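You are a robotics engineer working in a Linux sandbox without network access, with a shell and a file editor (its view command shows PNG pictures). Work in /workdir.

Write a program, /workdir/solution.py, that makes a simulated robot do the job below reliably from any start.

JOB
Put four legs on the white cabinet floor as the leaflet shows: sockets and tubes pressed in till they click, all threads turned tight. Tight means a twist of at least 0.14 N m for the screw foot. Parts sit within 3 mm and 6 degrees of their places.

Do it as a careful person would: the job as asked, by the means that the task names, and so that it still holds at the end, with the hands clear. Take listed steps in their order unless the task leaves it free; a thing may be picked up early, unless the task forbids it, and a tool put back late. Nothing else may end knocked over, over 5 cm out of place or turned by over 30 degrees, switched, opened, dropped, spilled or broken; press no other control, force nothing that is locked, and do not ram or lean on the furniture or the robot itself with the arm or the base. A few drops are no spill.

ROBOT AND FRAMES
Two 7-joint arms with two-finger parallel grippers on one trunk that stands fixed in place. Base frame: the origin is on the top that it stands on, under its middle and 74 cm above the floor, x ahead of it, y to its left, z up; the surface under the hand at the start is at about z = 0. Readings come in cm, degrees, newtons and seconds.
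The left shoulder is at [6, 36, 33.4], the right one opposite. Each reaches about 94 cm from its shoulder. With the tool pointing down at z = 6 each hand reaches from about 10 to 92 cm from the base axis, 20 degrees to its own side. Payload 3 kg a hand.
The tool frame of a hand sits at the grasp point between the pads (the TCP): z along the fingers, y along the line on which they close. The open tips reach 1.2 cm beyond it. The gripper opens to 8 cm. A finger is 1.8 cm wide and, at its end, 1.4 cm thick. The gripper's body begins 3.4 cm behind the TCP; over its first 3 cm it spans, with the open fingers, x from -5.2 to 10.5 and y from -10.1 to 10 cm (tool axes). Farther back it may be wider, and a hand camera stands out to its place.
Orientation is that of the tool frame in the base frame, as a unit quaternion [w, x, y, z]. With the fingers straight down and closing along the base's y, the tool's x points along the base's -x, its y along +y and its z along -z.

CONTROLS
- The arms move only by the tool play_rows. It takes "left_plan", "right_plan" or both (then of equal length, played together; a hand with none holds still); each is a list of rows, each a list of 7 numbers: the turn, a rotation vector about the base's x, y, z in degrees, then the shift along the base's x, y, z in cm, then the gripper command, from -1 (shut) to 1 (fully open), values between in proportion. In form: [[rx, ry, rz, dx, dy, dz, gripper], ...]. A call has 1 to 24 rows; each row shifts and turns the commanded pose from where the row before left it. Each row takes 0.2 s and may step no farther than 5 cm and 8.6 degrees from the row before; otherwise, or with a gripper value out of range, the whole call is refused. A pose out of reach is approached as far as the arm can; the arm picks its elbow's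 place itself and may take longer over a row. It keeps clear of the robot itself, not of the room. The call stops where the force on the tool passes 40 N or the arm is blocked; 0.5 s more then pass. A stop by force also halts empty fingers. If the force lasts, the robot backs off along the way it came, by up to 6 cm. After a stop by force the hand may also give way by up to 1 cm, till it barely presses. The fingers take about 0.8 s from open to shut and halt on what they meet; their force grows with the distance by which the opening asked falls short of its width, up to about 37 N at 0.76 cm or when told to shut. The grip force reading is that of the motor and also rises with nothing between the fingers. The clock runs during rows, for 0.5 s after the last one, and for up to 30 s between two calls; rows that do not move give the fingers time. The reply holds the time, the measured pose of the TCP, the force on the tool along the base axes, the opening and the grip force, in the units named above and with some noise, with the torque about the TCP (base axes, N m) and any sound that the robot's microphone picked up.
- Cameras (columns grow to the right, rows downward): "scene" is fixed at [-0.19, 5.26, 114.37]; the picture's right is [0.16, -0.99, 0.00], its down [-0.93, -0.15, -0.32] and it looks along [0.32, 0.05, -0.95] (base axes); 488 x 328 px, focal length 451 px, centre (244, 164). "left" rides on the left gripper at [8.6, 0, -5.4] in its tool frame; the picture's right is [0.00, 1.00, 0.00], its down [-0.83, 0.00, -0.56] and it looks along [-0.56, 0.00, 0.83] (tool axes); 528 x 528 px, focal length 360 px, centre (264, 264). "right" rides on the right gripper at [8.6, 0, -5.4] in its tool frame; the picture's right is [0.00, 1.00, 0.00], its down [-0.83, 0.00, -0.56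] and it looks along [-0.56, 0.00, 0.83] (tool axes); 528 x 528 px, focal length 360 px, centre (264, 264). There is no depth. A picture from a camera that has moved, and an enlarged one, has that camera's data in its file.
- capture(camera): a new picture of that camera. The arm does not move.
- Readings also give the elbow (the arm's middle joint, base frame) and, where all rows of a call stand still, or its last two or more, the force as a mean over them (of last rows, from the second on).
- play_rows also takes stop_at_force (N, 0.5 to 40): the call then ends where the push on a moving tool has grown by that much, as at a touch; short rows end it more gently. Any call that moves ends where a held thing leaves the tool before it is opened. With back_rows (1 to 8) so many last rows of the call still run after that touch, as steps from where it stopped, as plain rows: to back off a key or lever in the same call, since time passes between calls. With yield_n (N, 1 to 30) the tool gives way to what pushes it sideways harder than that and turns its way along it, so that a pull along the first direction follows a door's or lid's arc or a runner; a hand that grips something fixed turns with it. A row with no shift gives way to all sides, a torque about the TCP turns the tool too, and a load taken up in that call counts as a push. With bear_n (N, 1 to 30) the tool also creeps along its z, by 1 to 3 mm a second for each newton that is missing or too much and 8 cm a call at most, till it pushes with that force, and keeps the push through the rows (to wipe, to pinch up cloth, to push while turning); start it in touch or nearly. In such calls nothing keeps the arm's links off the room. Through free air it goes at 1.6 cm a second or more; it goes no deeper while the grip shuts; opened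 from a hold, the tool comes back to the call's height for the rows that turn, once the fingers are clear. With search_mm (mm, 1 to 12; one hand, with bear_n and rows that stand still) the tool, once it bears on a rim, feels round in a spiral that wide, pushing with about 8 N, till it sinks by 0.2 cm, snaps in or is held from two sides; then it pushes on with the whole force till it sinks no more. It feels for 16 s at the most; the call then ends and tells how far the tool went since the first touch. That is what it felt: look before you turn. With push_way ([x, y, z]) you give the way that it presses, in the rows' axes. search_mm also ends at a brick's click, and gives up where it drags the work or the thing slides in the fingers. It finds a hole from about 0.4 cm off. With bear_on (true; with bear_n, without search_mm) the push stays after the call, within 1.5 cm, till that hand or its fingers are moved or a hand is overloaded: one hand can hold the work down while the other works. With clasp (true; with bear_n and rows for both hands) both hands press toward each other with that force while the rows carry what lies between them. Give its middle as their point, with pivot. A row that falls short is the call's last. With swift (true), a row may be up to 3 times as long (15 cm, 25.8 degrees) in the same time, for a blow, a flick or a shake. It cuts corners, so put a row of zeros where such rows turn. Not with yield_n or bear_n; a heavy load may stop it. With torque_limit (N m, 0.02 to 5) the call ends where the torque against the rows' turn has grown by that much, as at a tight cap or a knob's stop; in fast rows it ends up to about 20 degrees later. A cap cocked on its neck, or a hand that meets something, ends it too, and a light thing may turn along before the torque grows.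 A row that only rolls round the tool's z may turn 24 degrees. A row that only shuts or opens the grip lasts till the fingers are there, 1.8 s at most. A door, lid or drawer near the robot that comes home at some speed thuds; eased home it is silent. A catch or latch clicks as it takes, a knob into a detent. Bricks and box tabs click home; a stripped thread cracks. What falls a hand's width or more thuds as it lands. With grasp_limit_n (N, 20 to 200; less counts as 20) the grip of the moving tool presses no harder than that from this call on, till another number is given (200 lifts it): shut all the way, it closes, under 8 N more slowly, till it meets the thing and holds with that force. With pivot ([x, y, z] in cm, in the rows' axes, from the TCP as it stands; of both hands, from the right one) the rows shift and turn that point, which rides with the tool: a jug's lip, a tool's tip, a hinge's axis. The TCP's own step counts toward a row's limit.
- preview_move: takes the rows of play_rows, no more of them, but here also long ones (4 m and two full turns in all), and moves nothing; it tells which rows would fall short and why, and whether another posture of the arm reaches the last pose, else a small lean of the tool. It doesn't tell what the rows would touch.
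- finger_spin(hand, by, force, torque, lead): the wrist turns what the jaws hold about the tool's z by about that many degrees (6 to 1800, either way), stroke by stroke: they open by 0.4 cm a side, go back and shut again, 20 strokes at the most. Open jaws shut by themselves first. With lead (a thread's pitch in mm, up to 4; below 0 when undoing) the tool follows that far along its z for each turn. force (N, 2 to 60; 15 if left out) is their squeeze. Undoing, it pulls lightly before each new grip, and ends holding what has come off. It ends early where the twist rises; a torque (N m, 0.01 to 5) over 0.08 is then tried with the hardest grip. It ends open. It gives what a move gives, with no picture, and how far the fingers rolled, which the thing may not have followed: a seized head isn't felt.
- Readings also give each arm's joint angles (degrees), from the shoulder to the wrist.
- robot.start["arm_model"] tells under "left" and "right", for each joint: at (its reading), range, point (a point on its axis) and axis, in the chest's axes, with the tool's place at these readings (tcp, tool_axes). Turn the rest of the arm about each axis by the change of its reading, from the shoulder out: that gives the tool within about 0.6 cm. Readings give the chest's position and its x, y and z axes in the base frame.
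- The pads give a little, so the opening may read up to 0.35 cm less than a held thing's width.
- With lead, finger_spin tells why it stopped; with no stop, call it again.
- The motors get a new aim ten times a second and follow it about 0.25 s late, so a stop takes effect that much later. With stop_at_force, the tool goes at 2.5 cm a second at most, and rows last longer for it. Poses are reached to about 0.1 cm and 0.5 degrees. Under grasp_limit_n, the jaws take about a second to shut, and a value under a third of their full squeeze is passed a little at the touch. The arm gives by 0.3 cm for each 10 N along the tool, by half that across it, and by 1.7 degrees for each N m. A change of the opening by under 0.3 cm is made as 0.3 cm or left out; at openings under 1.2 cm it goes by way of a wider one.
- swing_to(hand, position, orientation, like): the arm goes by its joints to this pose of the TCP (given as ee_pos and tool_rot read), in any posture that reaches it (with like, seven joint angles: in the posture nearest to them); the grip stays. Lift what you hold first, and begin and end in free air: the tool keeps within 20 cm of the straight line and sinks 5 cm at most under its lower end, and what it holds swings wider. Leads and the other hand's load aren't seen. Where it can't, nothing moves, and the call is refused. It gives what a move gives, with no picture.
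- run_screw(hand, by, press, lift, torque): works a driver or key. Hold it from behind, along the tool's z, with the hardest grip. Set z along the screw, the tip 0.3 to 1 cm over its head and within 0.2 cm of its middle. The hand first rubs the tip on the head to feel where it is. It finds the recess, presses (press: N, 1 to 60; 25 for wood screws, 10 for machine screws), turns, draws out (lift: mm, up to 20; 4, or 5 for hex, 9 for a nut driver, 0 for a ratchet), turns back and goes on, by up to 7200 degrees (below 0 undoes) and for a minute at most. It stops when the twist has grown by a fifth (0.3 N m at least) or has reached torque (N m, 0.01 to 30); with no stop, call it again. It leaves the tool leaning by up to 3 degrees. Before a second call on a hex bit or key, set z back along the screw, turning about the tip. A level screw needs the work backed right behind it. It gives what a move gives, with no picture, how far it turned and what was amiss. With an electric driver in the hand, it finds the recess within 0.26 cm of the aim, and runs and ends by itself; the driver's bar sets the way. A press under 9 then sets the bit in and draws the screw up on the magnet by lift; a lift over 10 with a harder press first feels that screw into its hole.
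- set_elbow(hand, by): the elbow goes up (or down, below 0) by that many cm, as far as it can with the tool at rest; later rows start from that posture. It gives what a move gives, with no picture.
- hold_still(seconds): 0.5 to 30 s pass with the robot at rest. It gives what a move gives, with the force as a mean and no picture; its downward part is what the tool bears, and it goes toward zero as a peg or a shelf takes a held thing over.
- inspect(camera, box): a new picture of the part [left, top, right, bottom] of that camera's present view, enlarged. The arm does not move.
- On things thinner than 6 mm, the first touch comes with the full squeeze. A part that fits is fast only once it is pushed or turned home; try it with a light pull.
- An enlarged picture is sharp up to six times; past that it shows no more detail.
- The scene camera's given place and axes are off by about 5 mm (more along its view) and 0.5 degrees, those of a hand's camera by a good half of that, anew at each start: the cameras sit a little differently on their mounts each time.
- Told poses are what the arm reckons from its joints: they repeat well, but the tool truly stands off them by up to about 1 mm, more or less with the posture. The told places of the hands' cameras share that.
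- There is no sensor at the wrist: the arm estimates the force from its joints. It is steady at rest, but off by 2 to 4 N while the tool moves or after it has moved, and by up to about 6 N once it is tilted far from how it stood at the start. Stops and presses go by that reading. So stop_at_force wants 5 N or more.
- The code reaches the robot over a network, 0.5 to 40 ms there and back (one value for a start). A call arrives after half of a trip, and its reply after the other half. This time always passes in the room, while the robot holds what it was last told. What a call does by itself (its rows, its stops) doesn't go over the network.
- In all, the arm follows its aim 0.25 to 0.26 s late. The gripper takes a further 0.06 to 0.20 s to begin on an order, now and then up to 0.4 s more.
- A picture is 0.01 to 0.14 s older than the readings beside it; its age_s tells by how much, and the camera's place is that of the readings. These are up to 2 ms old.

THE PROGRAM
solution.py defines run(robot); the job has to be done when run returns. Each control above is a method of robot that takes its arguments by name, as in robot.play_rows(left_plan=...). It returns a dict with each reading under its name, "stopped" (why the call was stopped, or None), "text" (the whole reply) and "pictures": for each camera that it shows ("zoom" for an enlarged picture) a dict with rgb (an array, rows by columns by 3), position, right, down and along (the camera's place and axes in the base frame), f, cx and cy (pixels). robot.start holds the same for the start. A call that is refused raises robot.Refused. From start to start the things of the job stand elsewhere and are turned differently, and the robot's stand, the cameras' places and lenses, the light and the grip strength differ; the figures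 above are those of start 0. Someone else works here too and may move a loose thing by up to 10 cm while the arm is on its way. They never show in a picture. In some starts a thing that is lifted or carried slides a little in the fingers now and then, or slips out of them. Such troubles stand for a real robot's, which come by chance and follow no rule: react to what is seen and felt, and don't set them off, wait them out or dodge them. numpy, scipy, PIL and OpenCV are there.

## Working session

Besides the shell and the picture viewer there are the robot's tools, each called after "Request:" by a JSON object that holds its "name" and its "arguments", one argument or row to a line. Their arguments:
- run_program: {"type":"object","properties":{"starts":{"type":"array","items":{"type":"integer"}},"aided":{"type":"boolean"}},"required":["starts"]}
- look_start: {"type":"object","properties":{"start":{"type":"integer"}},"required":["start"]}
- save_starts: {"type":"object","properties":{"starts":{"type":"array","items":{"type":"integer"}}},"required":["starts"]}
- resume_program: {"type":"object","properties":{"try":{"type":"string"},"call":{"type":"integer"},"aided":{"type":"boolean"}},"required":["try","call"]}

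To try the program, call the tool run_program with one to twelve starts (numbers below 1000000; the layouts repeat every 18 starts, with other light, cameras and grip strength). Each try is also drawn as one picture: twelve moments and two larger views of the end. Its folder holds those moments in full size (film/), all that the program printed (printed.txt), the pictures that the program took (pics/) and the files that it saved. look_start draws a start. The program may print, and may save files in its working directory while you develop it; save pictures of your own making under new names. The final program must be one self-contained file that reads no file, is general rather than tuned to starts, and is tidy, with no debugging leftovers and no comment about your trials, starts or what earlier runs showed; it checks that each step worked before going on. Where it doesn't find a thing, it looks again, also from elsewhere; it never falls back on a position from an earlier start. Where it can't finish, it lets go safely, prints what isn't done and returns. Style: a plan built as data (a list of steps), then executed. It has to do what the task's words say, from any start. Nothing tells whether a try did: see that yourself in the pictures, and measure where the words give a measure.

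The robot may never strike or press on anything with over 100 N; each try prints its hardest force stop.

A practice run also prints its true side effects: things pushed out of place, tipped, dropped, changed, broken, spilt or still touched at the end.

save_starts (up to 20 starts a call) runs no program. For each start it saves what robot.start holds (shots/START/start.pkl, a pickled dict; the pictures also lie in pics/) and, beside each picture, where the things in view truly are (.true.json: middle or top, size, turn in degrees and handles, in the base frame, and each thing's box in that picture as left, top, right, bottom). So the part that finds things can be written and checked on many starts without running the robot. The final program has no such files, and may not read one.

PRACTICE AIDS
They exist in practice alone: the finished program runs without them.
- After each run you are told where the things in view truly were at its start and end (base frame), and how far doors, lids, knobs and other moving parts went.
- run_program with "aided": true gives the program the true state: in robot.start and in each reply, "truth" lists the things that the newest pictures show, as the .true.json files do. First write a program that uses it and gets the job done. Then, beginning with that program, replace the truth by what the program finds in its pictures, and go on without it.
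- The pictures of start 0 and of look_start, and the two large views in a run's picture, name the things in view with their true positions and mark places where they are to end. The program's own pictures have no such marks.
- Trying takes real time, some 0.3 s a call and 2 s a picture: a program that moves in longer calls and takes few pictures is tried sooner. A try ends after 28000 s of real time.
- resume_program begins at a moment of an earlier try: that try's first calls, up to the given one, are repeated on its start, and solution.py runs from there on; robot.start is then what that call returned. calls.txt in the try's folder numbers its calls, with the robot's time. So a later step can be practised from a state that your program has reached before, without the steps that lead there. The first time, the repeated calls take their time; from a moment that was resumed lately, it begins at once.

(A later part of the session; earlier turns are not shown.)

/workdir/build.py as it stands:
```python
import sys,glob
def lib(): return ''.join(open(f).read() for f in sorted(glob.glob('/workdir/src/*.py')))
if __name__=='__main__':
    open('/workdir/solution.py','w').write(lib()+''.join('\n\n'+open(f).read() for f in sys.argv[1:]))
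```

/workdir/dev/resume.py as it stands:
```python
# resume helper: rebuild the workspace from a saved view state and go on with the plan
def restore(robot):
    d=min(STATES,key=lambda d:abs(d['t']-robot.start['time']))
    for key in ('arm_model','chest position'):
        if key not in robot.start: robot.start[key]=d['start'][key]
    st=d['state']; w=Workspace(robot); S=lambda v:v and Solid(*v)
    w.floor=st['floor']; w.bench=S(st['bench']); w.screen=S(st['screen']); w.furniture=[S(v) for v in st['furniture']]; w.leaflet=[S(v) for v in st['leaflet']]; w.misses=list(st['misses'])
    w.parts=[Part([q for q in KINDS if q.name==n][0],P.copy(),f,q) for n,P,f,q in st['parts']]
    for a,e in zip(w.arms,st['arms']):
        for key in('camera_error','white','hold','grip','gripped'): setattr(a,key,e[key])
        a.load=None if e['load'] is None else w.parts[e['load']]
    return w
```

Request:
{"name": "run_program", "arguments": {
  "starts": [110,115,117,119,121,120,122,123,125,109,114],
  "aided": true
}}

```text
start 110: the program ran to its end; ended at 1147 s after 576 calls; force stops 1, the hardest at 40 N; side effects: none; picture: runs/031_start110/film.png
truly, at the start (base frame, cm): leg socket middle [23.0, 26.5, 3.8], turned -90.0 degrees; leg socket middle [25.6, 44.5, 3.6], turned -88.0 degrees; leg socket middle [24.9, -44.0, 2.0], turned -74.0 degrees; leg socket middle [26.3, -30.7, 3.8], turned 33.0 degrees; leg tube middle [34.9, 30.7, 3.2], turned -144.0 degrees; leg tube middle [16.7, 49.4, 1.7], turned 49.0 degrees; leg tube middle [2.1, -22.6, 1.7], turned -162.0 degrees; leg tube middle [37.8, -30.7, 3.2], turned 157.0 degrees; screw foot middle [41.7, 26.5, 3.8], turned -90.0 degrees; screw foot middle [46.0, 34.0, 3.8], turned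 -25.0 degrees; screw foot middle [41.7, -22.5, 3.8], turned -90.0 degrees; screw foot middle [49.4, -40.1, 1.9], turned 55.0 degrees; leg leaflet middle [60.7, 0.2, 13.3], turned -92.0 degrees
truly, at the end (base frame, cm): leg socket middle [36.2, 13.5, 4.3], turned -90.0 degrees; leg socket middle [21.2, -9.5, 4.3], turned -90.0 degrees; leg socket middle [21.2, 13.5, 4.3], turned -90.0 degrees; leg socket middle [36.2, -9.5, 4.3], turned 90.0 degrees; leg tube middle [36.2, -9.5, 8.3], turned 114.0 degrees; leg tube middle [16.7, 49.4, 1.7], turned 49.0 degrees; leg tube middle [7.6, -20.3, 1.7], turned 26.0 degrees; leg tube middle [36.2, 13.5, 8.3], turned -74.0 degrees; screw foot middle [41.7, 26.5, 3.8], turned -90.0 degrees; screw foot middle [46.0, 34.0, 3.8], turned -25.0 degrees; screw foot middle [41.7, -22.5, 3.8], turned -90.0 degrees; screw foot middle [49.4, -40.1, 1.9], turned 55.0 degrees
Setback in "press in the far left socket": the socket slipped out of the fingers.
Setback in "press in the near left tube": no grasp was found for the tube as it lies.
Setback in "press in the near left tube": no free way was found for the left arm.
Setback in "press in the near left tube": the tube slipped out of the fingers.
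Setback in "press in the near left tube": no free way was found for the left arm.
Setback in "press in the near left tube": no free way was found for the left arm.
Setback in "press in the near left tube": no free way was found for the left arm.
Setback in "press in the near left tube": no free way was found for the left arm.
Not done: press in the near left tube; press in the near right tube; screw in the far right foot; screw in the far left foot; screw in the near left foot; screw in the near right foot; check the legs.

start 115: the program ran to its end; ended at 1773 s after 857 calls; force stops 3, the hardest at 43 N; side effects: none; picture: runs/031_start115/film.png
truly, at the start (base frame, cm): leg socket middle [28.0, 16.5, 3.8], turned -90.0 degrees; leg socket middle [33.4, 34.4, 3.6], turned -105.0 degrees; leg socket middle [19.4, -41.3, 3.6], turned 170.0 degrees; leg socket middle [24.6, -50.6, 3.6], turned 87.0 degrees; leg tube middle [48.7, 22.9, 3.2], turned -89.0 degrees; leg tube middle [38.0, 27.0, 5.6], turned -90.0 degrees; leg tube middle [26.3, -27.7, 3.2], turned -97.0 degrees; leg tube middle [38.0, -43.0, 5.6], turned -90.0 degrees; screw foot middle [45.3, 13.4, 3.8], turned 11.0 degrees; screw foot middle [49.5, 31.6, 3.8], turned 8.0 degrees; screw foot middle [49.9, -32.9, 3.8], turned -112.0 degrees; screw foot middle [42.4, -50.7, 3.8], turned 14.0 degrees; leg leaflet middle [64.6, -10.1, 13.3], turned -92.0 degrees; cabinet floor middle [33.7, -8.0, 2.4], turned -90.0 degrees; leg kit board middle [35.5, -8.0, 1.8], turned -90.0 degrees
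truly, at the end (base frame, cm): leg socket middle [41.2, -19.5, 4.3], turned -90.0 degrees; leg socket middle [41.2, 3.5, 4.3], turned -90.0 degrees; leg socket middle [26.2, -19.5, 4.3], turned -90.0 degrees; leg socket middle [26.2, 3.5, 4.3], turned 90.0 degrees; leg tube middle [26.2, 3.5, 8.3], turned -75.0 degrees; leg tube middle [41.2, -19.5, 8.3], turned -88.0 degrees; leg tube middle [26.2, -19.5, 8.3], turned -180.0 degrees; leg tube middle [41.2, 3.5, 8.3], turned -75.0 degrees; screw foot middle [41.2, -19.5, 11.7], turned -18.0 degrees; screw foot middle [26.2, -19.5, 11.7], turned 130.0 degrees; screw foot middle [41.2, 3.5, 11.7], turned -82.0 degrees; screw foot middle [26.2, 3.5, 11.7], turned -77.0 degrees
Setback in "press in the near right socket": the socket slipped out of the fingers.
Setback in "press in the far left tube": a tube no longer lies where it was seen.
Setback in "press in the near left tube": a foot no longer lies where it was seen.
Setback in "screw in the near left foot": the foot slipped out of the fingers.
All four legs are fitted and tight.

start 117: the program ran to its end; ended at 1211 s after 532 calls; force stops 0; side effects: none; picture: runs/031_start117/film.png
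truly, at the start (base frame, cm): leg socket middle [28.0, 26.5, 3.8], turned -90.0 degrees; leg socket middle [28.0, 37.0, 3.8], turned -90.0 degrees; leg socket middle [26.1, -43.0, 2.0], turned -95.0 degrees; leg socket middle [20.3, -27.0, 2.9], turned 75.0 degrees; leg tube middle [42.3, 33.3, 3.2], turned -13.0 degrees; leg tube middle [34.6, 43.9, 3.2], turned -57.0 degrees; leg tube middle [42.7, -26.6, 3.2], turned -7.0 degrees; leg tube middle [52.7, -47.2, 1.7], turned 147.0 degrees; screw foot middle [46.7, 26.5, 3.8], turned -90.0 degrees; screw foot middle [51.1, 37.0, 3.8], turned 22.0 degrees; screw foot middle [46.7, -22.5, 3.8], turned -90.0 degrees; leg leaflet middle [63.3, 6.8, 13.3], turned -90.0 degrees; cabinet floor middle [33.7, 2.0, 2.4], turned -90.0 degrees; leg kit board middle [35.5, 2.0, 1.8], turned -90.0 degrees
truly, at the end (base frame, cm): leg socket middle [41.2, -9.5, 4.3], turned -90.0 degrees; leg socket middle [41.2, 13.5, 4.3], turned -90.0 degrees; leg socket middle [26.2, 13.5, 4.3], turned -90.0 degrees; leg socket middle [26.2, -9.5, 4.3], turned 90.0 degrees; leg tube middle [26.2, -9.5, 8.3], turned -89.0 degrees; leg tube middle [41.2, 13.5, 8.3], turned -105.0 degrees; leg tube middle [26.2, 13.5, 8.3], turned -102.0 degrees; leg tube middle [41.2, -9.5, 8.3], turned 94.0 degrees; screw foot middle [26.2, 13.5, 11.7], turned -61.0 degrees; screw foot middle [41.2, -9.5, 11.7], turned -51.0 degrees; screw foot middle [41.2, 13.5, 11.7], turned -76.0 degrees; screw foot middle [54.0, -52.6, 2.3], turned 173.0 degrees
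Setback in "screw in the near right foot": no foot was found.
Setback in "screw in the near right foot": no foot was found.
Setback in "screw in the near right foot": no foot was found.
Setback in "screw in the near right foot": no foot was found.
Setback in "screw in the near right foot": no foot was found.
Setback in "screw in the near right foot": no foot was found.
Setback in "screw in the near right foot": no foot was found.
Not done: screw in the near right foot; check the legs.

start 119: the program ran to its end; ended at 1177 s after 630 calls; force stops 0; side effects: none; picture: runs/031_start119/film.png
truly, at the start (base frame, cm): leg socket middle [28.0, 26.5, 3.8], turned -90.0 degrees; leg socket middle [28.0, 37.0, 3.8], turned -90.0 degrees; leg socket middle [36.0, -41.7, 2.8], turned 42.0 degrees; leg socket middle [24.3, -35.5, 3.8], turned -143.0 degrees; leg tube middle [38.0, 26.5, 5.6], turned -90.0 degrees; leg tube middle [27.2, 45.3, 3.2], turned -171.0 degrees; leg tube middle [19.6, -20.2, 3.2], turned 116.0 degrees; leg tube middle [50.2, -48.2, 1.7], turned 107.0 degrees; screw foot middle [47.8, 32.9, 3.8], turned -146.0 degrees; screw foot middle [47.4, 54.6, 2.3], turned 173.0 degrees; screw foot middle [49.9, -26.9, 3.8], turned 22.0 degrees; screw foot middle [42.1, -30.8, 3.8], turned 93.0 degrees; leg leaflet middle [65.1, 2.4, 13.3], turned -89.0 degrees; cabinet floor middle [33.7, 2.0, 2.4], turned -90.0 degrees; leg kit board middle [35.5, 2.0, 1.8], turned -90.0 degrees
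truly, at the end (base frame, cm): leg socket middle [41.2, -9.6, 4.3], turned -90.0 degrees; leg socket middle [26.2, 13.4, 4.3], turned -90.0 degrees; leg socket middle [41.2, 13.4, 4.3], turned -90.0 degrees; leg socket middle [26.2, -9.6, 4.3], turned 90.0 degrees; leg tube middle [41.2, -9.6, 8.3], turned -165.0 degrees; leg tube middle [26.2, 13.4, 8.3], turned -44.0 degrees; leg tube middle [-0.5, -8.5, 1.7], turned 94.0 degrees; leg tube middle [41.2, 13.4, 8.3], turned 98.0 degrees; screw foot middle [47.8, 32.9, 3.8], turned -146.0 degrees; screw foot middle [47.4, 54.6, 2.3], turned 173.0 degrees; screw foot middle [49.9, -26.9, 3.8], turned 22.0 degrees; screw foot middle [42.1, -30.8, 3.8], turned 93.0 degrees
Setback in "press in the near right socket": a tube no longer lies where it was seen.
Setback in "press in the near right socket": the socket slipped out of the fingers.
Setback in "press in the near right tube": no free way was found for the left arm.
Setback in "press in the near right tube": no free way was found for the left arm.
Setback in "press in the near right tube": no free way was found for the left arm.
Setback in "press in the near right tube": no free way was found for the left arm.
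Setback in "press in the near right tube": no free way was found for the left arm.
Setback in "press in the near right tube": no free way was found for the left arm.
Setback in "press in the near right tube": no free way was found for the left arm.
Not done: press in the near right tube; screw in the far right foot; screw in the far left foot; screw in the near left foot; screw in the near right foot; check the legs.

start 121: the program ran to its end; ended at 1584 s after 728 calls; force stops 0; side effects: none; picture: runs/031_start121/film.png
truly, at the start (base frame, cm): leg socket middle [28.0, 26.5, 3.8], turned -90.0 degrees; leg socket middle [28.0, 37.0, 3.8], turned -90.0 degrees; leg socket middle [20.7, -35.2, 3.5], turned -174.0 degrees; leg socket middle [36.4, -40.0, 2.8], turned -172.0 degrees; leg tube middle [46.5, 47.9, 2.4], turned -164.0 degrees; leg tube middle [38.0, -22.5, 5.6], turned -90.0 degrees; leg tube middle [38.0, -33.0, 5.6], turned -90.0 degrees; screw foot middle [39.5, 33.6, 3.8], turned -53.0 degrees; screw foot middle [30.7, 56.2, 2.3], turned 44.0 degrees; screw foot middle [46.7, -22.5, 3.8], turned -90.0 degrees; screw foot middle [49.8, -34.3, 3.8], turned 42.0 degrees; leg leaflet middle [64.7, -5.4, 13.3], turned -87.0 degrees; leg kit board middle [35.5, 2.0, 1.8], turned -90.0 degrees; cabinet floor middle [33.7, 2.0, 2.4], turned -90.0 degrees
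truly, at the end (base frame, cm): leg socket middle [41.2, -9.5, 4.3], turned -90.0 degrees; leg socket middle [41.2, 13.5, 4.3], turned -90.0 degrees; leg socket middle [26.2, -9.5, 4.3], turned 90.0 degrees; leg socket middle [26.2, 13.5, 4.3], turned -90.0 degrees; leg tube middle [26.2, -9.5, 8.3], turned -37.0 degrees; leg tube middle [26.2, 13.5, 8.3], turned 151.0 degrees; leg tube middle [41.2, -9.5, 8.3], turned -74.0 degrees; leg tube middle [41.2, 13.5, 8.3], turned 61.0 degrees; screw foot middle [26.2, 13.5, 11.7], turned -23.0 degrees; screw foot middle [26.2, -9.5, 11.7], turned -51.0 degrees; screw foot middle [41.2, 13.5, 11.7], turned -29.0 degrees; screw foot middle [41.2, -9.5, 11.7], turned 42.0 degrees
Setback in "press in the far right socket": the socket slipped out of the fingers.
Setback in "screw in the far left foot": the right arm refused the ways that were planned.
All four legs are fitted and tight.

start 120: the program ran to its end; ended at 2467 s after 1374 calls; force stops 15, the hardest at 46 N; side effects: none; picture: runs/031_start120/film.png
truly, at the start (base frame, cm): leg socket middle [28.0, 36.5, 3.8], turned -90.0 degrees; leg socket middle [28.0, 47.0, 3.8], turned -90.0 degrees; leg socket middle [28.0, -12.5, 3.8], turned -90.0 degrees; leg socket middle [14.4, -19.8, 2.4], turned 152.0 degrees; leg tube middle [38.6, 40.6, 3.2], turned -89.0 degrees; leg tube middle [38.0, 53.9, 3.2], turned -95.0 degrees; leg tube middle [40.0, -8.6, 3.2], turned -94.0 degrees; leg tube middle [40.9, -29.4, 3.2], turned 75.0 degrees; screw foot middle [46.1, 39.6, 3.8], turned 151.0 degrees; screw foot middle [46.6, 54.1, 3.8], turned 179.0 degrees; screw foot middle [46.7, -17.9, 3.8], turned 111.0 degrees; screw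 foot middle [47.5, -29.3, 3.8], turned 120.0 degrees; leg leaflet middle [65.3, 13.7, 13.3], turned -91.0 degrees; cabinet floor middle [33.7, 12.0, 2.4], turned -90.0 degrees; leg kit board middle [35.5, 12.0, 1.8], turned -90.0 degrees
truly, at the end (base frame, cm): leg socket middle [40.6, 23.7, 4.7], turned -93.0 degrees; leg socket middle [25.6, 24.4, 5.4], turned -93.0 degrees; leg socket middle [39.5, 0.7, 4.6], turned -93.0 degrees; leg socket middle [24.5, 1.5, 5.4], turned -93.0 degrees; leg tube middle [25.8, 24.4, 9.4], turned -149.0 degrees; leg tube middle [40.8, 23.7, 8.6], turned 47.0 degrees; leg tube middle [24.7, 1.4, 9.3], turned -91.0 degrees; leg tube middle [39.7, 0.7, 8.6], turned 133.0 degrees; screw foot middle [46.1, 39.6, 3.8], turned 151.0 degrees; screw foot middle [39.9, 0.7, 12.0], turned 120.0 degrees; screw foot middle [40.9, 23.7, 12.1], turned 164.0 degrees; screw foot middle [59.9, -33.9, 2.3], turned 11.0 degrees
Setback in "press in the near right tube": a tube no longer lies where it was seen.
Setback in "press in the near right tube": the tube did not go into its place.
Setback in "screw in the near left foot": the foot did not go into its place.
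Setback in "screw in the near left foot": the foot did not go into its place.
Setback in "screw in the near left foot": the foot did not go into its place.
Setback in "screw in the near left foot": the foot did not go into its place.
Setback in "screw in the near left foot": the foot did not go into its place.
Setback in "screw in the near left foot": the foot did not go into its place.
Setback in "screw in the near left foot": the foot did not go into its place.
Not done: screw in the near left foot; screw in the near right foot; check the legs.

start 122: the program ran to its end; ended at 1898 s after 937 calls; force stops 1, the hardest at 42 N; side effects: none; picture: runs/031_start122/film.png
truly, at the start (base frame, cm): leg socket middle [28.0, 36.5, 3.8], turned -90.0 degrees; leg socket middle [40.5, 55.4, 2.8], turned 54.0 degrees; leg socket middle [35.0, -32.2, 2.8], turned -25.0 degrees; leg socket middle [19.5, -23.4, 3.6], turned -7.0 degrees; leg tube middle [38.0, 36.5, 5.6], turned -90.0 degrees; leg tube middle [27.9, 68.6, 1.7], turned 71.0 degrees; leg tube middle [38.0, -12.5, 5.6], turned -90.0 degrees; leg tube middle [51.2, -27.8, 3.2], turned -54.0 degrees; screw foot middle [46.7, 36.5, 3.8], turned -90.0 degrees; screw foot middle [50.6, 51.4, 3.8], turned -4.0 degrees; screw foot middle [47.6, -15.7, 3.8], turned 58.0 degrees; screw foot middle [43.8, -33.6, 1.9], turned -179.0 degrees; leg leaflet middle [65.4, 12.8, 13.3], turned -93.0 degrees; cabinet floor middle [33.7, 12.0, 2.4], turned -90.0 degrees; leg kit board middle [35.5, 12.0, 1.8], turned -90.0 degrees
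truly, at the end (base frame, cm): leg socket middle [26.2, 23.5, 4.3], turned -90.0 degrees; leg socket middle [41.2, 0.5, 4.3], turned -90.0 degrees; leg socket middle [41.2, 23.5, 4.3], turned -90.0 degrees; leg socket middle [26.2, 0.5, 4.3], turned -90.0 degrees; leg tube middle [41.2, 0.5, 8.3], turned -121.0 degrees; leg tube middle [26.2, 23.5, 8.3], turned 11.0 degrees; leg tube middle [41.2, 23.5, 8.3], turned -91.0 degrees; screw foot middle [41.2, 23.5, 11.7], turned -71.0 degrees; screw foot middle [41.2, 0.5, 11.7], turned -136.0 degrees; screw foot middle [26.2, 0.5, 11.7], turned -54.0 degrees; screw foot middle [26.2, 23.5, 11.7], turned 5.0 degrees
Setback in "press in the far right tube": the tube cannot be put down as it is held.
Setback in "press in the near right tube": no tube was found.
Setback in "screw in the far right foot": the left arm refused the ways that were planned.
Setback in "screw in the far left foot": the foot cannot be put down as it is held.
All four legs are fitted and tight.

start 123: the program ran to its end; ended at 1516 s after 687 calls; force stops 1, the hardest at 42 N; side effects: none; picture: runs/031_start123/film.png
truly, at the start (base frame, cm): leg socket middle [28.0, 36.5, 3.8], turned -90.0 degrees; leg socket middle [30.0, 55.2, 2.8], turned 166.0 degrees; leg socket middle [23.8, -13.0, 3.8], turned -2.0 degrees; leg socket middle [21.2, -24.5, 3.5], turned -6.0 degrees; leg tube middle [43.8, 42.2, 3.2], turned 119.0 degrees; leg tube middle [34.0, 69.3, 1.7], turned 121.0 degrees; leg tube middle [39.8, -18.1, 3.2], turned 58.0 degrees; leg tube middle [48.5, -28.3, 3.2], turned 137.0 degrees; screw foot middle [46.7, 36.5, 3.8], turned -90.0 degrees; screw foot middle [49.4, 54.3, 3.8], turned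 173.0 degrees; screw foot middle [47.2, -17.6, 3.8], turned -41.0 degrees; screw foot middle [39.3, -28.7, 3.8], turned 90.0 degrees; leg leaflet middle [65.5, 14.3, 13.3], turned -88.0 degrees; leg kit board middle [35.5, 12.0, 1.8], turned -90.0 degrees; cabinet floor middle [33.7, 12.0, 2.4], turned -90.0 degrees
truly, at the end (base frame, cm): leg socket middle [26.2, 23.5, 4.3], turned -90.0 degrees; leg socket middle [41.2, 23.5, 4.3], turned 90.0 degrees; leg socket middle [41.2, 0.5, 4.3], turned 90.0 degrees; leg socket middle [26.2, 0.5, 4.3], turned -90.0 degrees; leg tube middle [41.2, 23.5, 8.3], turned -146.0 degrees; leg tube middle [26.2, 23.5, 8.3], turned -47.0 degrees; leg tube middle [41.2, 0.5, 8.3], turned 153.0 degrees; screw foot middle [26.2, 0.5, 11.7], turned 167.0 degrees; screw foot middle [41.2, 23.5, 11.7], turned 86.0 degrees; screw foot middle [41.2, 0.5, 11.7], turned -55.0 degrees; screw foot middle [26.2, 23.5, 11.7], turned 91.0 degrees
All four legs are fitted and tight.

start 125: the program ran to its end; ended at 1510 s after 662 calls; force stops 0; side effects: none; picture: runs/031_start125/film.png
truly, at the start (base frame, cm): leg socket middle [28.0, 36.5, 3.8], turned -90.0 degrees; leg socket middle [28.0, 47.0, 3.8], turned -90.0 degrees; leg socket middle [24.5, -16.2, 3.5], turned 75.0 degrees; leg socket middle [22.4, -25.7, 3.5], turned -158.0 degrees; leg tube middle [38.0, 36.5, 5.6], turned -90.0 degrees; leg tube middle [46.6, 52.2, 3.2], turned -42.0 degrees; leg tube middle [33.8, -8.2, 3.2], turned 167.0 degrees; leg tube middle [38.0, -23.0, 5.6], turned -90.0 degrees; screw foot middle [46.7, 36.5, 3.8], turned -90.0 degrees; screw foot middle [62.2, 45.2, 2.3], turned 41.0 degrees; screw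 foot middle [45.7, -19.5, 3.8], turned 62.0 degrees; screw foot middle [41.6, -30.5, 3.8], turned -37.0 degrees; leg leaflet middle [64.5, 12.2, 13.3], turned -89.0 degrees; leg kit board middle [35.5, 12.0, 1.8], turned -90.0 degrees; cabinet floor middle [33.7, 12.0, 2.4], turned -90.0 degrees
truly, at the end (base frame, cm): leg socket middle [41.2, 0.5, 4.3], turned -90.0 degrees; leg socket middle [26.2, 23.5, 4.3], turned -90.0 degrees; leg socket middle [41.2, 23.5, 4.3], turned -90.0 degrees; leg socket middle [26.2, 0.5, 4.3], turned 90.0 degrees; leg tube middle [41.2, 23.5, 8.3], turned -105.0 degrees; leg tube middle [26.2, 23.5, 8.3], turned -89.0 degrees; leg tube middle [26.2, 0.5, 8.3], turned 19.0 degrees; leg tube middle [41.2, 0.5, 8.3], turned -45.0 degrees; screw foot middle [41.2, 23.5, 11.7], turned -150.0 degrees; screw foot middle [26.2, 0.5, 11.7], turned -21.0 degrees; screw foot middle [41.2, 0.5, 11.7], turned 123.0 degrees; screw foot middle [26.2, 23.5, 11.7], turned -37.0 degrees
All four legs are fitted and tight.

start 109: the program ran to its end; ended at 1621 s after 758 calls; force stops 1, the hardest at 42 N; side effects: none; picture: runs/031_start109/film.png
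truly, at the start (base frame, cm): leg socket middle [28.0, 36.5, 3.8], turned -90.0 degrees; leg socket middle [28.0, 47.0, 3.8], turned -90.0 degrees; leg socket middle [31.2, -18.3, 3.5], turned -115.0 degrees; leg socket middle [19.6, -22.7, 2.8], turned 114.0 degrees; leg tube middle [38.0, 36.5, 5.6], turned -90.0 degrees; leg tube middle [46.8, 53.1, 3.2], turned 73.0 degrees; leg tube middle [39.3, -17.3, 3.2], turned 75.0 degrees; leg tube middle [39.9, -27.0, 3.2], turned 86.0 degrees; screw foot middle [49.9, 37.1, 3.8], turned 11.0 degrees; screw foot middle [50.8, 45.8, 3.8], turned 81.0 degrees; screw foot middle [46.1, -9.3, 3.8], turned -10.0 degrees; screw foot middle [61.5, -25.4, 2.3], turned -67.0 degrees; leg leaflet middle [65.3, 18.6, 13.3], turned -88.0 degrees; cabinet floor middle [33.7, 12.0, 2.4], turned -90.0 degrees; leg kit board middle [35.5, 12.0, 1.8], turned -90.0 degrees
truly, at the end (base frame, cm): leg socket middle [41.3, 23.5, 4.3], turned -90.0 degrees; leg socket middle [26.3, 23.5, 4.3], turned -90.0 degrees; leg socket middle [41.2, 0.5, 4.3], turned -90.0 degrees; leg socket middle [26.2, 0.5, 4.3], turned 90.0 degrees; leg tube middle [41.2, 0.5, 8.3], turned -75.0 degrees; leg tube middle [26.3, 23.5, 8.3], turned -96.0 degrees; leg tube middle [26.2, 0.5, 8.3], turned -59.0 degrees; leg tube middle [41.3, 23.5, 8.3], turned -167.0 degrees; screw foot middle [26.3, 23.5, 11.7], turned -167.0 degrees; screw foot middle [41.3, 23.5, 11.7], turned 73.0 degrees; screw foot middle [41.2, 0.5, 11.7], turned -52.0 degrees; screw foot middle [26.2, 0.5, 11.7], turned -3.0 degrees
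Setback in "screw in the far right foot": the foot cannot be put down as it is held.
Setback in "screw in the near right foot": the foot slipped out of the fingers.
All four legs are fitted and tight.

start 114: the program ran to its end; ended at 1724 s after 782 calls; force stops 2, the hardest at 43 N; side effects: none; picture: runs/031_start114/film.png
truly, at the start (base frame, cm): leg socket middle [28.0, 31.5, 3.8], turned -90.0 degrees; leg socket middle [28.0, 42.0, 3.8], turned -90.0 degrees; leg socket middle [27.4, -37.1, 2.8], turned 36.0 degrees; leg socket middle [27.6, -23.3, 3.5], turned 115.0 degrees; leg tube middle [38.0, 31.5, 5.6], turned -90.0 degrees; leg tube middle [25.2, 48.8, 3.2], turned 95.0 degrees; leg tube middle [38.0, -17.5, 5.6], turned -90.0 degrees; leg tube middle [43.8, -34.0, 3.2], turned -116.0 degrees; screw foot middle [46.7, 31.5, 3.8], turned -90.0 degrees; screw foot middle [40.1, 58.4, 2.3], turned -56.0 degrees; screw foot middle [43.7, -20.1, 3.8], turned 0.0 degrees; screw foot middle [50.8, -28.7, 3.8], turned 113.0 degrees; leg leaflet middle [65.5, 2.1, 13.3], turned -89.0 degrees; cabinet floor middle [33.7, 7.0, 2.4], turned -90.0 degrees; leg kit board middle [35.5, 7.0, 1.8], turned -90.0 degrees
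truly, at the end (base frame, cm): leg socket middle [41.2, -4.5, 4.3], turned -90.0 degrees; leg socket middle [26.2, -4.5, 4.3], turned 90.0 degrees; leg socket middle [26.2, 18.5, 4.3], turned -90.0 degrees; leg socket middle [41.2, 18.5, 4.3], turned -90.0 degrees; leg tube middle [41.2, 18.5, 8.3], turned -122.0 degrees; leg tube middle [26.2, -4.5, 8.3], turned -88.0 degrees; leg tube middle [41.2, -4.5, 8.3], turned -61.0 degrees; leg tube middle [26.2, 18.5, 8.3], turned -36.0 degrees; screw foot middle [41.2, 18.5, 11.7], turned -90.0 degrees; screw foot middle [26.2, -4.5, 11.7], turned 13.0 degrees; screw foot middle [26.2, 18.5, 11.7], turned 66.0 degrees; screw foot middle [41.2, -4.5, 11.7], turned 145.0 degrees
Setback in "press in the near right socket": the fingers did not close on the socket as planned.
Setback in "press in the near left tube": a foot no longer lies where it was seen.
All four legs are fitted and tight.
```

```bash
cd /workdir; cat show.sh; grep -n "SETBACK\|END\|SHOVE" runs/031_*/log.txt | cut -c1-220
```

```text
#!/bin/bash
# show.sh run from to
awk -v a=$2 -v b=$3 '$1+0>=a && $1+0<=b && $1 ~ /^[0-9]+\.[0-9]$/' runs/$1/log.txt | sed 's/  */ /g; s/np.True_/T/; s/np.False_/F/; s/ ([0-9.]*s cpu)//' | awk '/REFUSED/{n++; if(n>1 && !all){last=$0; next}} !/REFUSED/{if(n>1)print "   ...",n,last; n=0} {print}' | cut -c1-${4:-200}
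runs/031_start109/log.txt:133: 555.1     SETBACK in carry : the foot cannot be put down as it is held view 61 call 338
runs/031_start109/log.txt:135: 555.1    SETBACK in carry : the foot slipped out of the fingers view 61 call 338
runs/031_start109/log.txt:216:1283.8     SETBACK in carry : the foot slipped out of the fingers view 104 call 596
runs/031_start109/log.txt:267:1616.0  END cpu 113 views 137
runs/031_start110/log.txt:36: 190.4    SETBACK in pick_up : the socket slipped out of the fingers view 24 call 115
runs/031_start110/log.txt:128: 586.2    SETBACK in reach_for : no grasp was found for the tube as it lies view 61 call 331
runs/031_start110/log.txt:139: 674.4    SETBACK in reach_for : no free way was found for the left arm view 72 call 370
runs/031_start110/log.txt:159: 795.6     SETBACK in carry : the tube slipped out of the fingers view 85 call 421
runs/031_start110/log.txt:170: 858.4    SETBACK in reach_for : no free way was found for the left arm view 96 call 458
runs/031_start110/log.txt:181: 944.2    SETBACK in reach_for : no free way was found for the left arm view 107 call 494
runs/031_start110/log.txt:192:1027.7    SETBACK in reach_for : no free way was found for the left arm view 118 call 530
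runs/031_start110/log.txt:203:1113.8    SETBACK in reach_for : no free way was found for the left arm view 129 call 566
runs/031_start110/log.txt:204:1113.8  END cpu 555 views 130
runs/031_start114/log.txt:61: 284.3    SETBACK in pick_up : the fingers did not close on the socket as planned view 34 call 172
runs/031_start114/log.txt:119: 522.2     SETBACK in recognise : a foot no longer lies where it was seen view 63 call 315
runs/031_start114/log.txt:284:1719.0  END cpu 128 views 142
runs/031_start115/log.txt:67: 292.7    SETBACK in pick_up : the socket slipped out of the fingers view 36 call 190
runs/031_start115/log.txt:111: 447.2     SETBACK in recognise : a tube no longer lies where it was seen view 58 call 291
runs/031_start115/log.txt:137: 552.8     SETBACK in recognise : a foot no longer lies where it was seen view 76 call 363
runs/031_start115/log.txt:160: 652.9    next_grasp -> left tube [ 26.25 -27.83   3.28] t92 q0.54 SHOVE c11.3 by [7. 0. 0.] from [-5.46  0.    0.82] (4.3s cpu)
runs/031_start115/log.txt:241:1249.4     SETBACK in carry : the foot slipped out of the fingers view 125 call 649
runs/031_start115/log.txt:304:1769.7  END cpu 144 views 164
runs/031_start117/log.txt:188:1207.2     SETBACK in next_grasp : no foot was found view 86 call 530
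runs/031_start117/log.txt:190:1207.2     SETBACK in next_grasp : no foot was found view 86 call 530
runs/031_start117/log.txt:192:1207.2     SETBACK in next_grasp : no foot was found view 86 call 530
runs/031_start117/log.txt:194:1207.2     SETBACK in next_grasp : no foot was found view 86 call 530
runs/031_start117/log.txt:196:1207.2     SETBACK in next_grasp : no foot was found view 86 call 530
runs/031_start117/log.txt:198:1207.2     SETBACK in next_grasp : no foot was found view 86 call 530
runs/031_start117/log.txt:200:1207.2     SETBACK in next_grasp : no foot was found view 86 call 530
runs/031_start117/log.txt:201:1207.2  END cpu 83 views 87
runs/031_start119/log.txt:57: 244.1     SETBACK in recognise : a tube no longer lies where it was seen view 33 call 153
runs/031_start119/log.txt:76: 311.0     SETBACK in carry : the socket slipped out of the fingers view 46 call 201
runs/031_start119/log.txt:141: 563.6    next_grasp -> left tube [ 3.03 -6.33  1.96] t90 q0.58 SHOVE c13.0 by [-1.81 -6.76  0.  ] from [3.92 4.97 0.03] (5.4s cpu)
runs/031_start119/log.txt:144: 592.2   shove left tube [ 2.93 -6.26  1.66] t90 q0.52 SHOVE c12.7 by [-1.81 -6.76  0.  ] from [3.95 5.   0.04]
runs/031_start119/log.txt:154: 660.5    SETBACK in reach_for : no free way was found for the left arm view 90 call 411
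runs/031_start119/log.txt:164: 742.1    SETBACK in reach_for : no free way was found for the left arm view 101 call 447
runs/031_start119/log.txt:174: 824.4    SETBACK in reach_for : no free way was found for the left arm view 112 call 483
runs/031_start119/log.txt:184: 904.6    SETBACK in reach_for : no free way was found for the left arm view 123 call 519
runs/031_start119/log.txt:194: 984.7    SETBACK in reach_for : no free way was found for the left arm view 134 call 555
runs/031_start119/log.txt:204:1064.6    SETBACK in reach_for : no free way was found for the left arm view 145 call 591
runs/031_start119/log.txt:214:1143.2    SETBACK in reach_for : no free way was found for the left arm view 156 call 627
runs/031_start119/log.txt:215:1143.2  END cpu 632 views 157
runs/031_start120/log.txt:160: 666.0     SETBACK in recognise : a tube no longer lies where it was seen view 73 call 395
runs/031_start120/log.txt:195: 827.3    SETBACK in put_in : the tube did not go into its place view 95 call 488
runs/031_start120/log.txt:287:1475.9    SETBACK in put_in : the foot did not go into its place view 143 call 763
runs/031_start120/log.txt:328:1644.2    SETBACK in put_in : the foot did not go into its place view 166 call 863
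runs/031_start120/log.txt:369:1813.7    SETBACK in put_in : the foot did not go into its place view 189 call 962
runs/031_start120/log.txt:410:1974.2    SETBACK in put_in : the foot did not go into its place view 212 call 1062
runs/031_start120/log.txt:451:2116.4    SETBACK in put_in : the foot did not go into its place view 235 call 1162
runs/031_start120/log.txt:486:2279.3    SETBACK in put_in : the foot did not go into its place view 258 call 1262
runs/031_start120/log.txt:520:2449.9    SETBACK in put_in : the foot did not go into its place view 281 call 1362
runs/031_start120/log.txt:526:2464.8  END cpu 242 views 283
runs/031_start121/log.txt:23: 120.7    SETBACK in pick_up : the socket slipped out of the fingers view 19 call 75
runs/031_start121/log.txt:171: 782.1    SETBACK in reach_for : the right arm refused the ways that were planned view 79 call 424
runs/031_start121/log.txt:268:1579.6  END cpu 124 views 132
runs/031_start122/log.txt:74: 329.3     SETBACK in carry : the tube cannot be put down as it is held view 40 call 200
runs/031_start122/log.txt:161: 710.0     SETBACK in next_grasp : no tube was found view 92 call 436
runs/031_start122/log.txt:215:1031.2    SETBACK in screw_tight : the left arm refused the ways that were planned view 127 call 601
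runs/031_start122/log.txt:235:1146.0     SETBACK in carry : the foot cannot be put down as it is held view 142 call 664
runs/031_start122/log.txt:237:1146.0    SETBACK in carry : the foot slipped out of the fingers view 142 call 664
runs/031_start122/log.txt:324:1893.5  END cpu 154 views 191
runs/031_start123/log.txt:253:1512.1  END cpu 97 views 115
runs/031_start125/log.txt:249:1506.8  END cpu 95 views 113
```

```bash
cd /workdir && cat dev/replay.py; cat mkresume.py; cat dev/body_rest.py
```

```text
import build,sys,pickle,glob,time,json; exec(build.lib()); exec(open('/workdir/dev/data.py').read())
class Run:
    def __init__(s,name):
        s.path=sorted(glob.glob('/workdir/runs/*'+name))[-1]; s.d=pickle.load(open(s.path+'/trace.pkl','rb')); s.views=s.d['views']
        s.pics=[f for f in sorted(glob.glob(s.path+'/pics/*.png'),key=lambda f:int(f.split('/')[-1].split('_')[0])) if not f.split('/')[-1].startswith('000_')][-len(s.views):]
    def space(s,k):
        st=s.views[k]['state']; r=Stub(); r.start=s.d['start']; w=Workspace(r); S=lambda v:v and Solid(*v)
        w.floor=st['floor']; w.bench=S(st['bench']); w.screen=S(st['screen']); w.furniture=[S(v) for v in st['furniture']]; w.leaflet=[S(v) for v in st['leaflet']]; w.misses=list(st['misses'])
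        w.parts=[Part([q for q in KINDS if q.name==n][0],P.copy(),f,q) for n,P,f,q in st['parts']]
        for a,e in zip(w.arms,st['arms']):
            for key in('joints','tool','opening','camera_error','white','hold','grip'): setattr(a,key,e[key])
            a.load=None if e['load'] is None else w.parts[e['load']]
        for a,e in zip(w.arms,st['arms']): a.gripped=e.get('gripped',e['hold'])
        return w
    def view(s,k,w=None,like=None):
        own=s.space(k); e=s.views[k]; a=own.arms[e['arm']=='right']; p=dict(e['pic']); p['rgb']=np.asarray(Image.open(s.pics[k]).convert('RGB'))
        v=View(p,a,own.other(a)); v.k=k; v.e=e; w=w or own; v.arm=w.arms[e['arm']=='right']
        if v.arm.white is not None: v.rate_pixels(w.floor,w.bench,w.leaflet)
        return w,v
    def truth(s,k,p):
        ts=[t for t in s.views[k]['truth'] if t['name'].endswith(p.kind.name)]
        return min(ts,key=lambda t:np.linalg.norm(p.middle-t['centre'])) if ts else None
def overlay(v,p,occ=(),crop=(84,168,444,528),z=1.4):
    im=255*np.clip(v.rgb/255,0,1)**0.6; M=np.array([[z,0,-z*crop[0]],[0,z,-z*crop[1]]]); im=cv2.warpAffine(im,M,(int(z*(crop[2]-crop[0])),int(z*(crop[3]-crop[1]))),flags=cv2.INTER_CUBIC)
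    o=Outline(p,v,list(occ))
    for q,out in zip(v.project(place_points(p.pose,o.points))*z+M[:,2],o.outer): cv2.circle(im,tuple(np.round(q*8).astype(int)),10,(255,0,0) if out else (0,255,255),-1,shift=3)
    cv2.putText(im,'v%d'%v.k,(4,16),0,0.6,(255,255,0),2)
    return im
"""mkresume.py body.py RUN:VIEW ... : solution.py that restores the state at a view and runs body(space)"""
import sys,pickle,base64,build,glob
body=sys.argv[1]; states=[]
for a in sys.argv[2:]:
    run,k=a.split(':'); d=pickle.load(open(sorted(glob.glob('runs/*'+run))[-1]+'/trace.pkl','rb')); v=d['views'][int(k)]
    states.append(dict(start={a:d['start'][a] for a in('arm_model','chest position')},state=v['state'],t=v['t'])); print(run,'resume at call',v['n'],'t',v['t'])
blob=base64.b64encode(pickle.dumps(states)).decode()
src=build.lib()+'\nimport pickle,base64\nSTATES=pickle.loads(base64.b64decode(%r))\n'%blob+open('dev/resume.py').read()+open(body).read()+'''
def run(robot):
    body(restore(robot))
'''+open('dev/trace.py').read()
open('solution.py','w').write(src)
def body(space):
    "the rest of the present kind's steps"
    done=sum(p.fitted for p in space.parts); steps=PLAN[1+done:1+(done//4+1)*4]
    survey(space)
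    for step in steps:
        if not carry_out(space,step): print('FAILED',step.name); break
    withdraw(space)
```

```bash
cd /workdir && ./show.sh 031_start120 660 1130 230
```

```text
 666.0 SETBACK in recognise : a tube no longer lies where it was seen view 73 call 395
 666.0 survey 
 698.3 note_parts -> views [74, 75, 76, 77, 78, 79, 80, 81, 82, 83]
 698.3 fit_part ======== tube [ -7.5 -11.5 0. ] call 427
 698.3 next_grasp -> right tube [ 52.07 -36.87 2.06] t90 q0.64 fit c5.7 w3.4 z3.1 s0.5 p-60 slant34 o4.4
 715.1 recognise -> (T, [84, 85], 'tube [ 52.14 -37.03 1.75] t91 q0.56', 'err [-0.06 0.17 0.05] tilt 91.2/90', 'last 0.50')
 723.8 recognise -> (T, [84, 85, 86], 'tube [ 52.21 -37.05 1.67] t90 q0.59', 'err [ 0.01 0.15 -0.03] tilt 90.2/90', 'last 0.90')
 723.8 pick_up right tube [ 52.21 -37.05 1.67] t90 q0.59 fit c7.4 w3.4 z1.0 s0.5 p75 slant21 o4.4
 732.8 shut o3.34
 736.1 pick_up -> o3.34
 748.6 look_at_load -> v87 moved 0.07 hold [-0.95 0. 1.13] axis [ 0.97 0. -0.26] q0.72 err [-0.05 0.02 0.03] tilt 0.4/0
 751.1 . play_r [15] [26.54 -0.02 12.76] F [ 1.5 -2.3 1.6] o3.34 ['stopped in row 2 (right hand): felt']
 752.1 look_at_load -> v88 moved 0.02 hold [-0.95 0. 1.14] axis [ 0.97 0. -0.26] q0.73 err [-0.08 0.03 0.05] tilt 0.3/0
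 753.7 . play_r [15] [26.52 -0.07 12.77] F [ 1.7 -1.4 0.9] o3.34 ['stopped in row 1 (right hand): felt']
 754.6 . play_r [6] [26.54 -0.09 12.77] F [ 2.7 -1.6 1.4] o3.34 ['stopped in row 2 (right hand): felt']
 771.7 . play_r [30, 4] [26.73 -0.41 12.73] F [6.3 3.3 9.4] o3.34 ['the right went: [0.17, -0.32, -0.02]']
 772.7 look_at_load -> v89 moved 0.16 hold [-0.92 0. 1.09] axis [ 0.97 0. -0.23] q0.67 err [-0.1 0.09 0.05] tilt 1.6/3
 777.5 look_at_load -> v90 moved 0.02 hold [-0.94 0. 1.09] axis [ 0.97 0. -0.23] q0.66 err [-0.06 0.1 0.08] tilt 0.1/2
 780.1 . play_r [15] [26.54 -0.1 12.72] F [ 2.3 -0.1 2.5] o3.34 ['stopped in row 2 (right hand): felt']
 781.1 look_at_load -> v91 moved 0.03 hold [-0.94 0. 1.08] axis [ 0.97 0. -0.23] q0.69 err [-0.07 0.02 0.05] tilt 0.2/2
 782.7 . play_r [15] [26.54 -0.13 12.72] F [ 3. -0.9 2.5] o3.34 ['stopped in row 1 (right hand): felt']
 783.6 . play_r [6] [26.56 -0.14 12.72] F [ 3.4 -0.2 2.4] o3.34 ['stopped in row 2 (right hand): felt']
 800.7 . play_r [30, 4] [26.78 -0.23 12.65] F [1.4 2.2 7.5] o3.34 ['the right went: [0.19, -0.1, -0.04]']
 801.8 look_at_load -> SLID v92 moved 0.27 hold [-0.89 0. 1.11] axis [ 0.98 0.02 -0.18] q0.84 err [-0.09 0.1 0.04] tilt 2.1/2
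 806.6 look_at_load -> v93 moved 0.01 hold [-0.88 0. 1.11] axis [ 0.98 0.02 -0.19] q0.78 err [-0.09 0.09 0.06] tilt 0.2/0
 809.8 look_at_load -> v94 moved 0.05 hold [-0.91 0. 1.14] axis [ 0.98 0.01 -0.18] q0.85 err [-0.04 0.08 0.05] tilt 0.1/0
 811.3 . play_r [15] [26.53 -0.17 12.51] F [ 1.2 -1.3 -0.4] o3.34 ['stopped in row 1 (right hand): felt']
 812.4 . play_r [6] [26.54 -0.16 12.49] F [ 1.6 -0.8 1.6] o3.34 ['stopped in row 3 (right hand): felt']
 823.9 . play_r [30, 4] [27.48 -0.51 12.48] F [1.3 2.7 8.4] o3.32 ['the right went: [0.93, -0.38, -0.01]']
 824.9 look_at_load -> v95 moved 0.17 hold [-0.82 0. 1.09] axis [ 0.99 0.01 -0.16] q0.82 err [-0.09 0.18 -0.02] tilt 0.7/2
 827.3 SETBACK in put_in : the tube did not go into its place view 95 call 488
 827.3 lay_aside 
 834.9 look_at_load -> v96 moved 0.16 hold [-0.91 0. 0.98] axis [ 0.99 0.01 -0.16] q0.87 err [ 0.04 0.04 -0.09] tilt 89.6/91
 840.3 . play_r [5] [ 62.46 -25.88 2.61] F [-0.3 0.3 1. ] o3.32 ['stopped in row 10 (right hand): felt']
 840.3 let go tube [ 62.98 -24.96 1.8 ] t90 q0.59 tool [ 62.46 -25.88 2.61]
 844.5 lay_aside ->
 844.5 survey 
 879.2 note_parts -> views [97, 98, 99, 100, 101, 102, 103, 104, 105, 106]
 879.2 fit_part ======== tube [ -7.5 -11.5 0. ] call 529
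 879.2 next_grasp -> right tube [ 62.52 -24.71 1.69] t92 q0.51 fit c4.1 w3.4 z1.0 s0.0 p75 slant17 o5.6
 895.9 recognise -> (T, [107, 108], 'tube [ 62.53 -24.62 1.67] t90 q0.55', 'err [-0.07 0.18 -0.03] tilt 90.1/90', 'last 0.57')
 904.4 recognise -> (T, [107, 108, 109], 'tube [ 62.52 -24.62 1.68] t90 q0.63', 'err [-0.08 0.18 -0.02] tilt 90.3/90', 'last 0.74')
 904.4 pick_up right tube [ 62.52 -24.62 1.68] t90 q0.63 fit c3.7 w3.4 z2.0 s-0.0 p60 slant30 o5.6
 913.0 shut o3.34
 916.4 pick_up -> o3.32
 923.6 look_at_load -> v110 moved 0.08 hold [-1.74 0. 1.25] axis [ 0.87 0. -0.49] q0.85 err [ 0.02 0.05 -0.04] tilt 0.4/0
 926.8 look_at_load -> v111 moved 0.02 hold [-1.75 0. 1.24] axis [ 0.87 0. -0.49] q0.82 err [ 0.01 0.03 -0.11] tilt 0.3/1
 930.4 . play_r [6] [26.28 0.89 13.4 ] F [-1.1 -0.4 -1.3] o3.29 ['stopped in row 2 (right hand): the force on the tool passed its limit ']
 940.2 . play_r [30, 4] [26.04 1.12 10.92] F [-1. 0.9 -1.1] o3.30 ['the right went: [-0.26, 0.2, -2.25]', 'heard: snap', 'stopped in row 3 (right hand): it sank and bears again, or is held fro']
 940.2 let go tube [25.9 0.94 8.79] t2 q0.63 tool [26.04 1.12 10.92]
 944.5 put_in -> (True, 'tube [26.15 0.61 8.3 ] t0 q0.63')
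 944.5 fit_part ======== foot [ 7.5 -11.5 0. ] call 564
 944.5 next_grasp -> left foot [46.58 54.28 3.84] t2 q0.78 fit c1.0 w5.1 z1.5 s0.0 p0 slant2 o7.3
 959.6 recognise -> (T, [112, 113], 'foot [46.53 54.14 3.72] t0 q0.82', 'err [-0.07 0.04 -0.08] tilt 0.4/0', 'last 0.82')
 965.0 recognise -> (T, [112, 113, 114], 'foot [46.54 54.17 3.72] t1 q0.79', 'err [-0.06 0.07 -0.08] tilt 0.5/0', 'last 0.79')
 965.0 pick_up left foot [46.54 54.17 3.72] t1 q0.79 fit c1.1 w5.1 z1.5 s0.0 p15 slant15 o7.3
 972.1 shut o5.18
 975.4 pick_up -> o5.18
 979.9 look_at_load -> v115 moved 0.08 hold [-0.45 0. 1.72] axis [ 0.25 -0. -0.97] q0.73 err [ 0.02 0.03 -0.07] tilt 0.4/0
 983.1 look_at_load -> v116 moved 0.03 hold [-0.44 0. 1.74] axis [ 0.25 -0. -0.97] q0.63 err [-0. 0.05 -0.09] tilt 0.1/1
 987.2 . play_r [6] [41.05 0.56 16.34] F [-0.7 -0.9 2.1] o5.17 ['stopped in row 5 (left hand): felt']
 990.2 . play_r [9, 4] [40.99 0.61 14.88] F [ 1.9 -0.2 4.3] o5.17 ['the left went: [-0.1, 0.04, -1.45]', 'stopped in row 3 (left hand): it sank and bears again, or is held from']
 991.2 look_at_load -> v117 moved 0.05 hold [-0.47 0. 1.71] axis [ 0.25 0. -0.97] q0.77 err [ 0.08 0.09 -0.09] tilt 0.5/3
 991.2 let go foot [40.98 0.59 13.11] t1 q0.79 tool [40.99 0.61 14.88]
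 996.0 put_in -> (False, 'foot [41.15 0.6 12.92] t0 q0.79')
 996.0 screw_tight 
 999.2 check_in_place -> ([118], 'foot [40.95 0.62 13.12] t2 q0.81', array([0.2 , 1.4 , 1.83]), 'err [ 0.05 0.12 -0.08] tilt 1.8/3')
1037.4 spin left [ -23. 26. 66. 136. -38. 40. -198.] 14.36 ['fingers rolled: 540.0']
1045.2 check_in_place -> ([119], 'foot [40.92 0.51 12.75] t1 q0.87', array([0.24, 1.03, 1.02]), 'err [ 0.02 -0.09 -0.05] tilt 1.0/3')
1091.9 spin left [ -17. 21. 60. 137. -29. 36. -160.] 14.19 ['fingers rolled: 540.0']
1099.2 check_in_place -> ([120], 'foot [40.96 0.49 12.32] t1 q0.88', array([0.22, 0.6 , 0.86]), 'err [ 0.06 -0.11 0.02] tilt 0.9/3')
```

```bash
cd /workdir && ./show.sh 031_start117 0 110 200; sed -n 1,16p runs/031_start117/log.txt | cut -c1-120
```

```text
 75.0 calibrate -> (array([33.69, 2.07, 3.3 ]), 166, np.float64(0.81))
 75.0 note_parts -> views [1, 2, 3, 4, 5, 6, 7, 8, 9, 10, 11, 12, 13, 14, 15, 16]
 75.0 take_bearings -> (array([ -7.83, -57.45, -46.7 ]), array([77.22, 61.08, 0. ]))
 75.0 fit_part ======== socket [ 7.5 -11.5 0. ] call 59
 75.0 next_grasp -> right socket [27.98 26.47 3.93] t3 q0.93 fit c1.8 w3.9 z0.9 s0.0 p0 slant3 o6.1
 102.1 recognise -> (T, [17, 18], 'socket [27.97 26.59 3.61] t3 q0.85', 'err [-0.03 0.09 -0.19] tilt 2.5/0', 'last 1.01')
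 106.8 recognise -> (T, [17, 18, 19], 'socket [27.97 26.57 3.59] t1 q0.93', 'err [-0.03 0.07 -0.21] tilt 0.6/0', 'last 1.01')
 106.8 pick_up right socket [27.97 26.57 3.59] t1 q0.93 fit c1.4 w3.9 z0.9 s0.0 p0 slant1 o6.1
  75.0   calibrate -> (array([33.69,  2.07,  3.3 ]), 166, np.float64(0.81)) (0.2s cpu)
  75.0   note_parts -> views [1, 2, 3, 4, 5, 6, 7, 8, 9, 10, 11, 12, 13, 14, 15, 16]
            socket [27.98 26.47  3.93] t3 q0.93
            socket [27.98 36.95  3.94] t3 q0.91
            socket [ 26.13 -43.09   1.91] t28 q0.90
            socket [ 20.23 -26.97   2.79] t13 q0.86
            tube [42.27 33.29  3.4 ] t94 q0.76
            tube [ 42.75 -26.43   3.42] t91 q0.68
            foot [51.13 36.97  3.96] t3 q0.62
            foot [ 46.76 -22.39   3.88] t4 q0.60
            tube [34.65 43.93  3.62] t91 q0.58
            tube [ 52.74 -46.77   1.8 ] t91 q0.56
            foot [47.2  27.14  3.94] t37 q0.54 (9.7s cpu)
  75.0  take_bearings -> (array([ -7.83, -57.45, -46.7 ]), array([77.22, 61.08,  0.  ])) (14.3s cpu)
  75.0  fit_part ======== socket [  7.5 -11.5   0. ] call 59
  75.0    next_grasp -> right socket [27.98 26.47  3.93] t3 q0.93 fit c1.8 w3.9 z0.9 s0.0 p0 slant3 o6.1 (4.4s cpu)
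```

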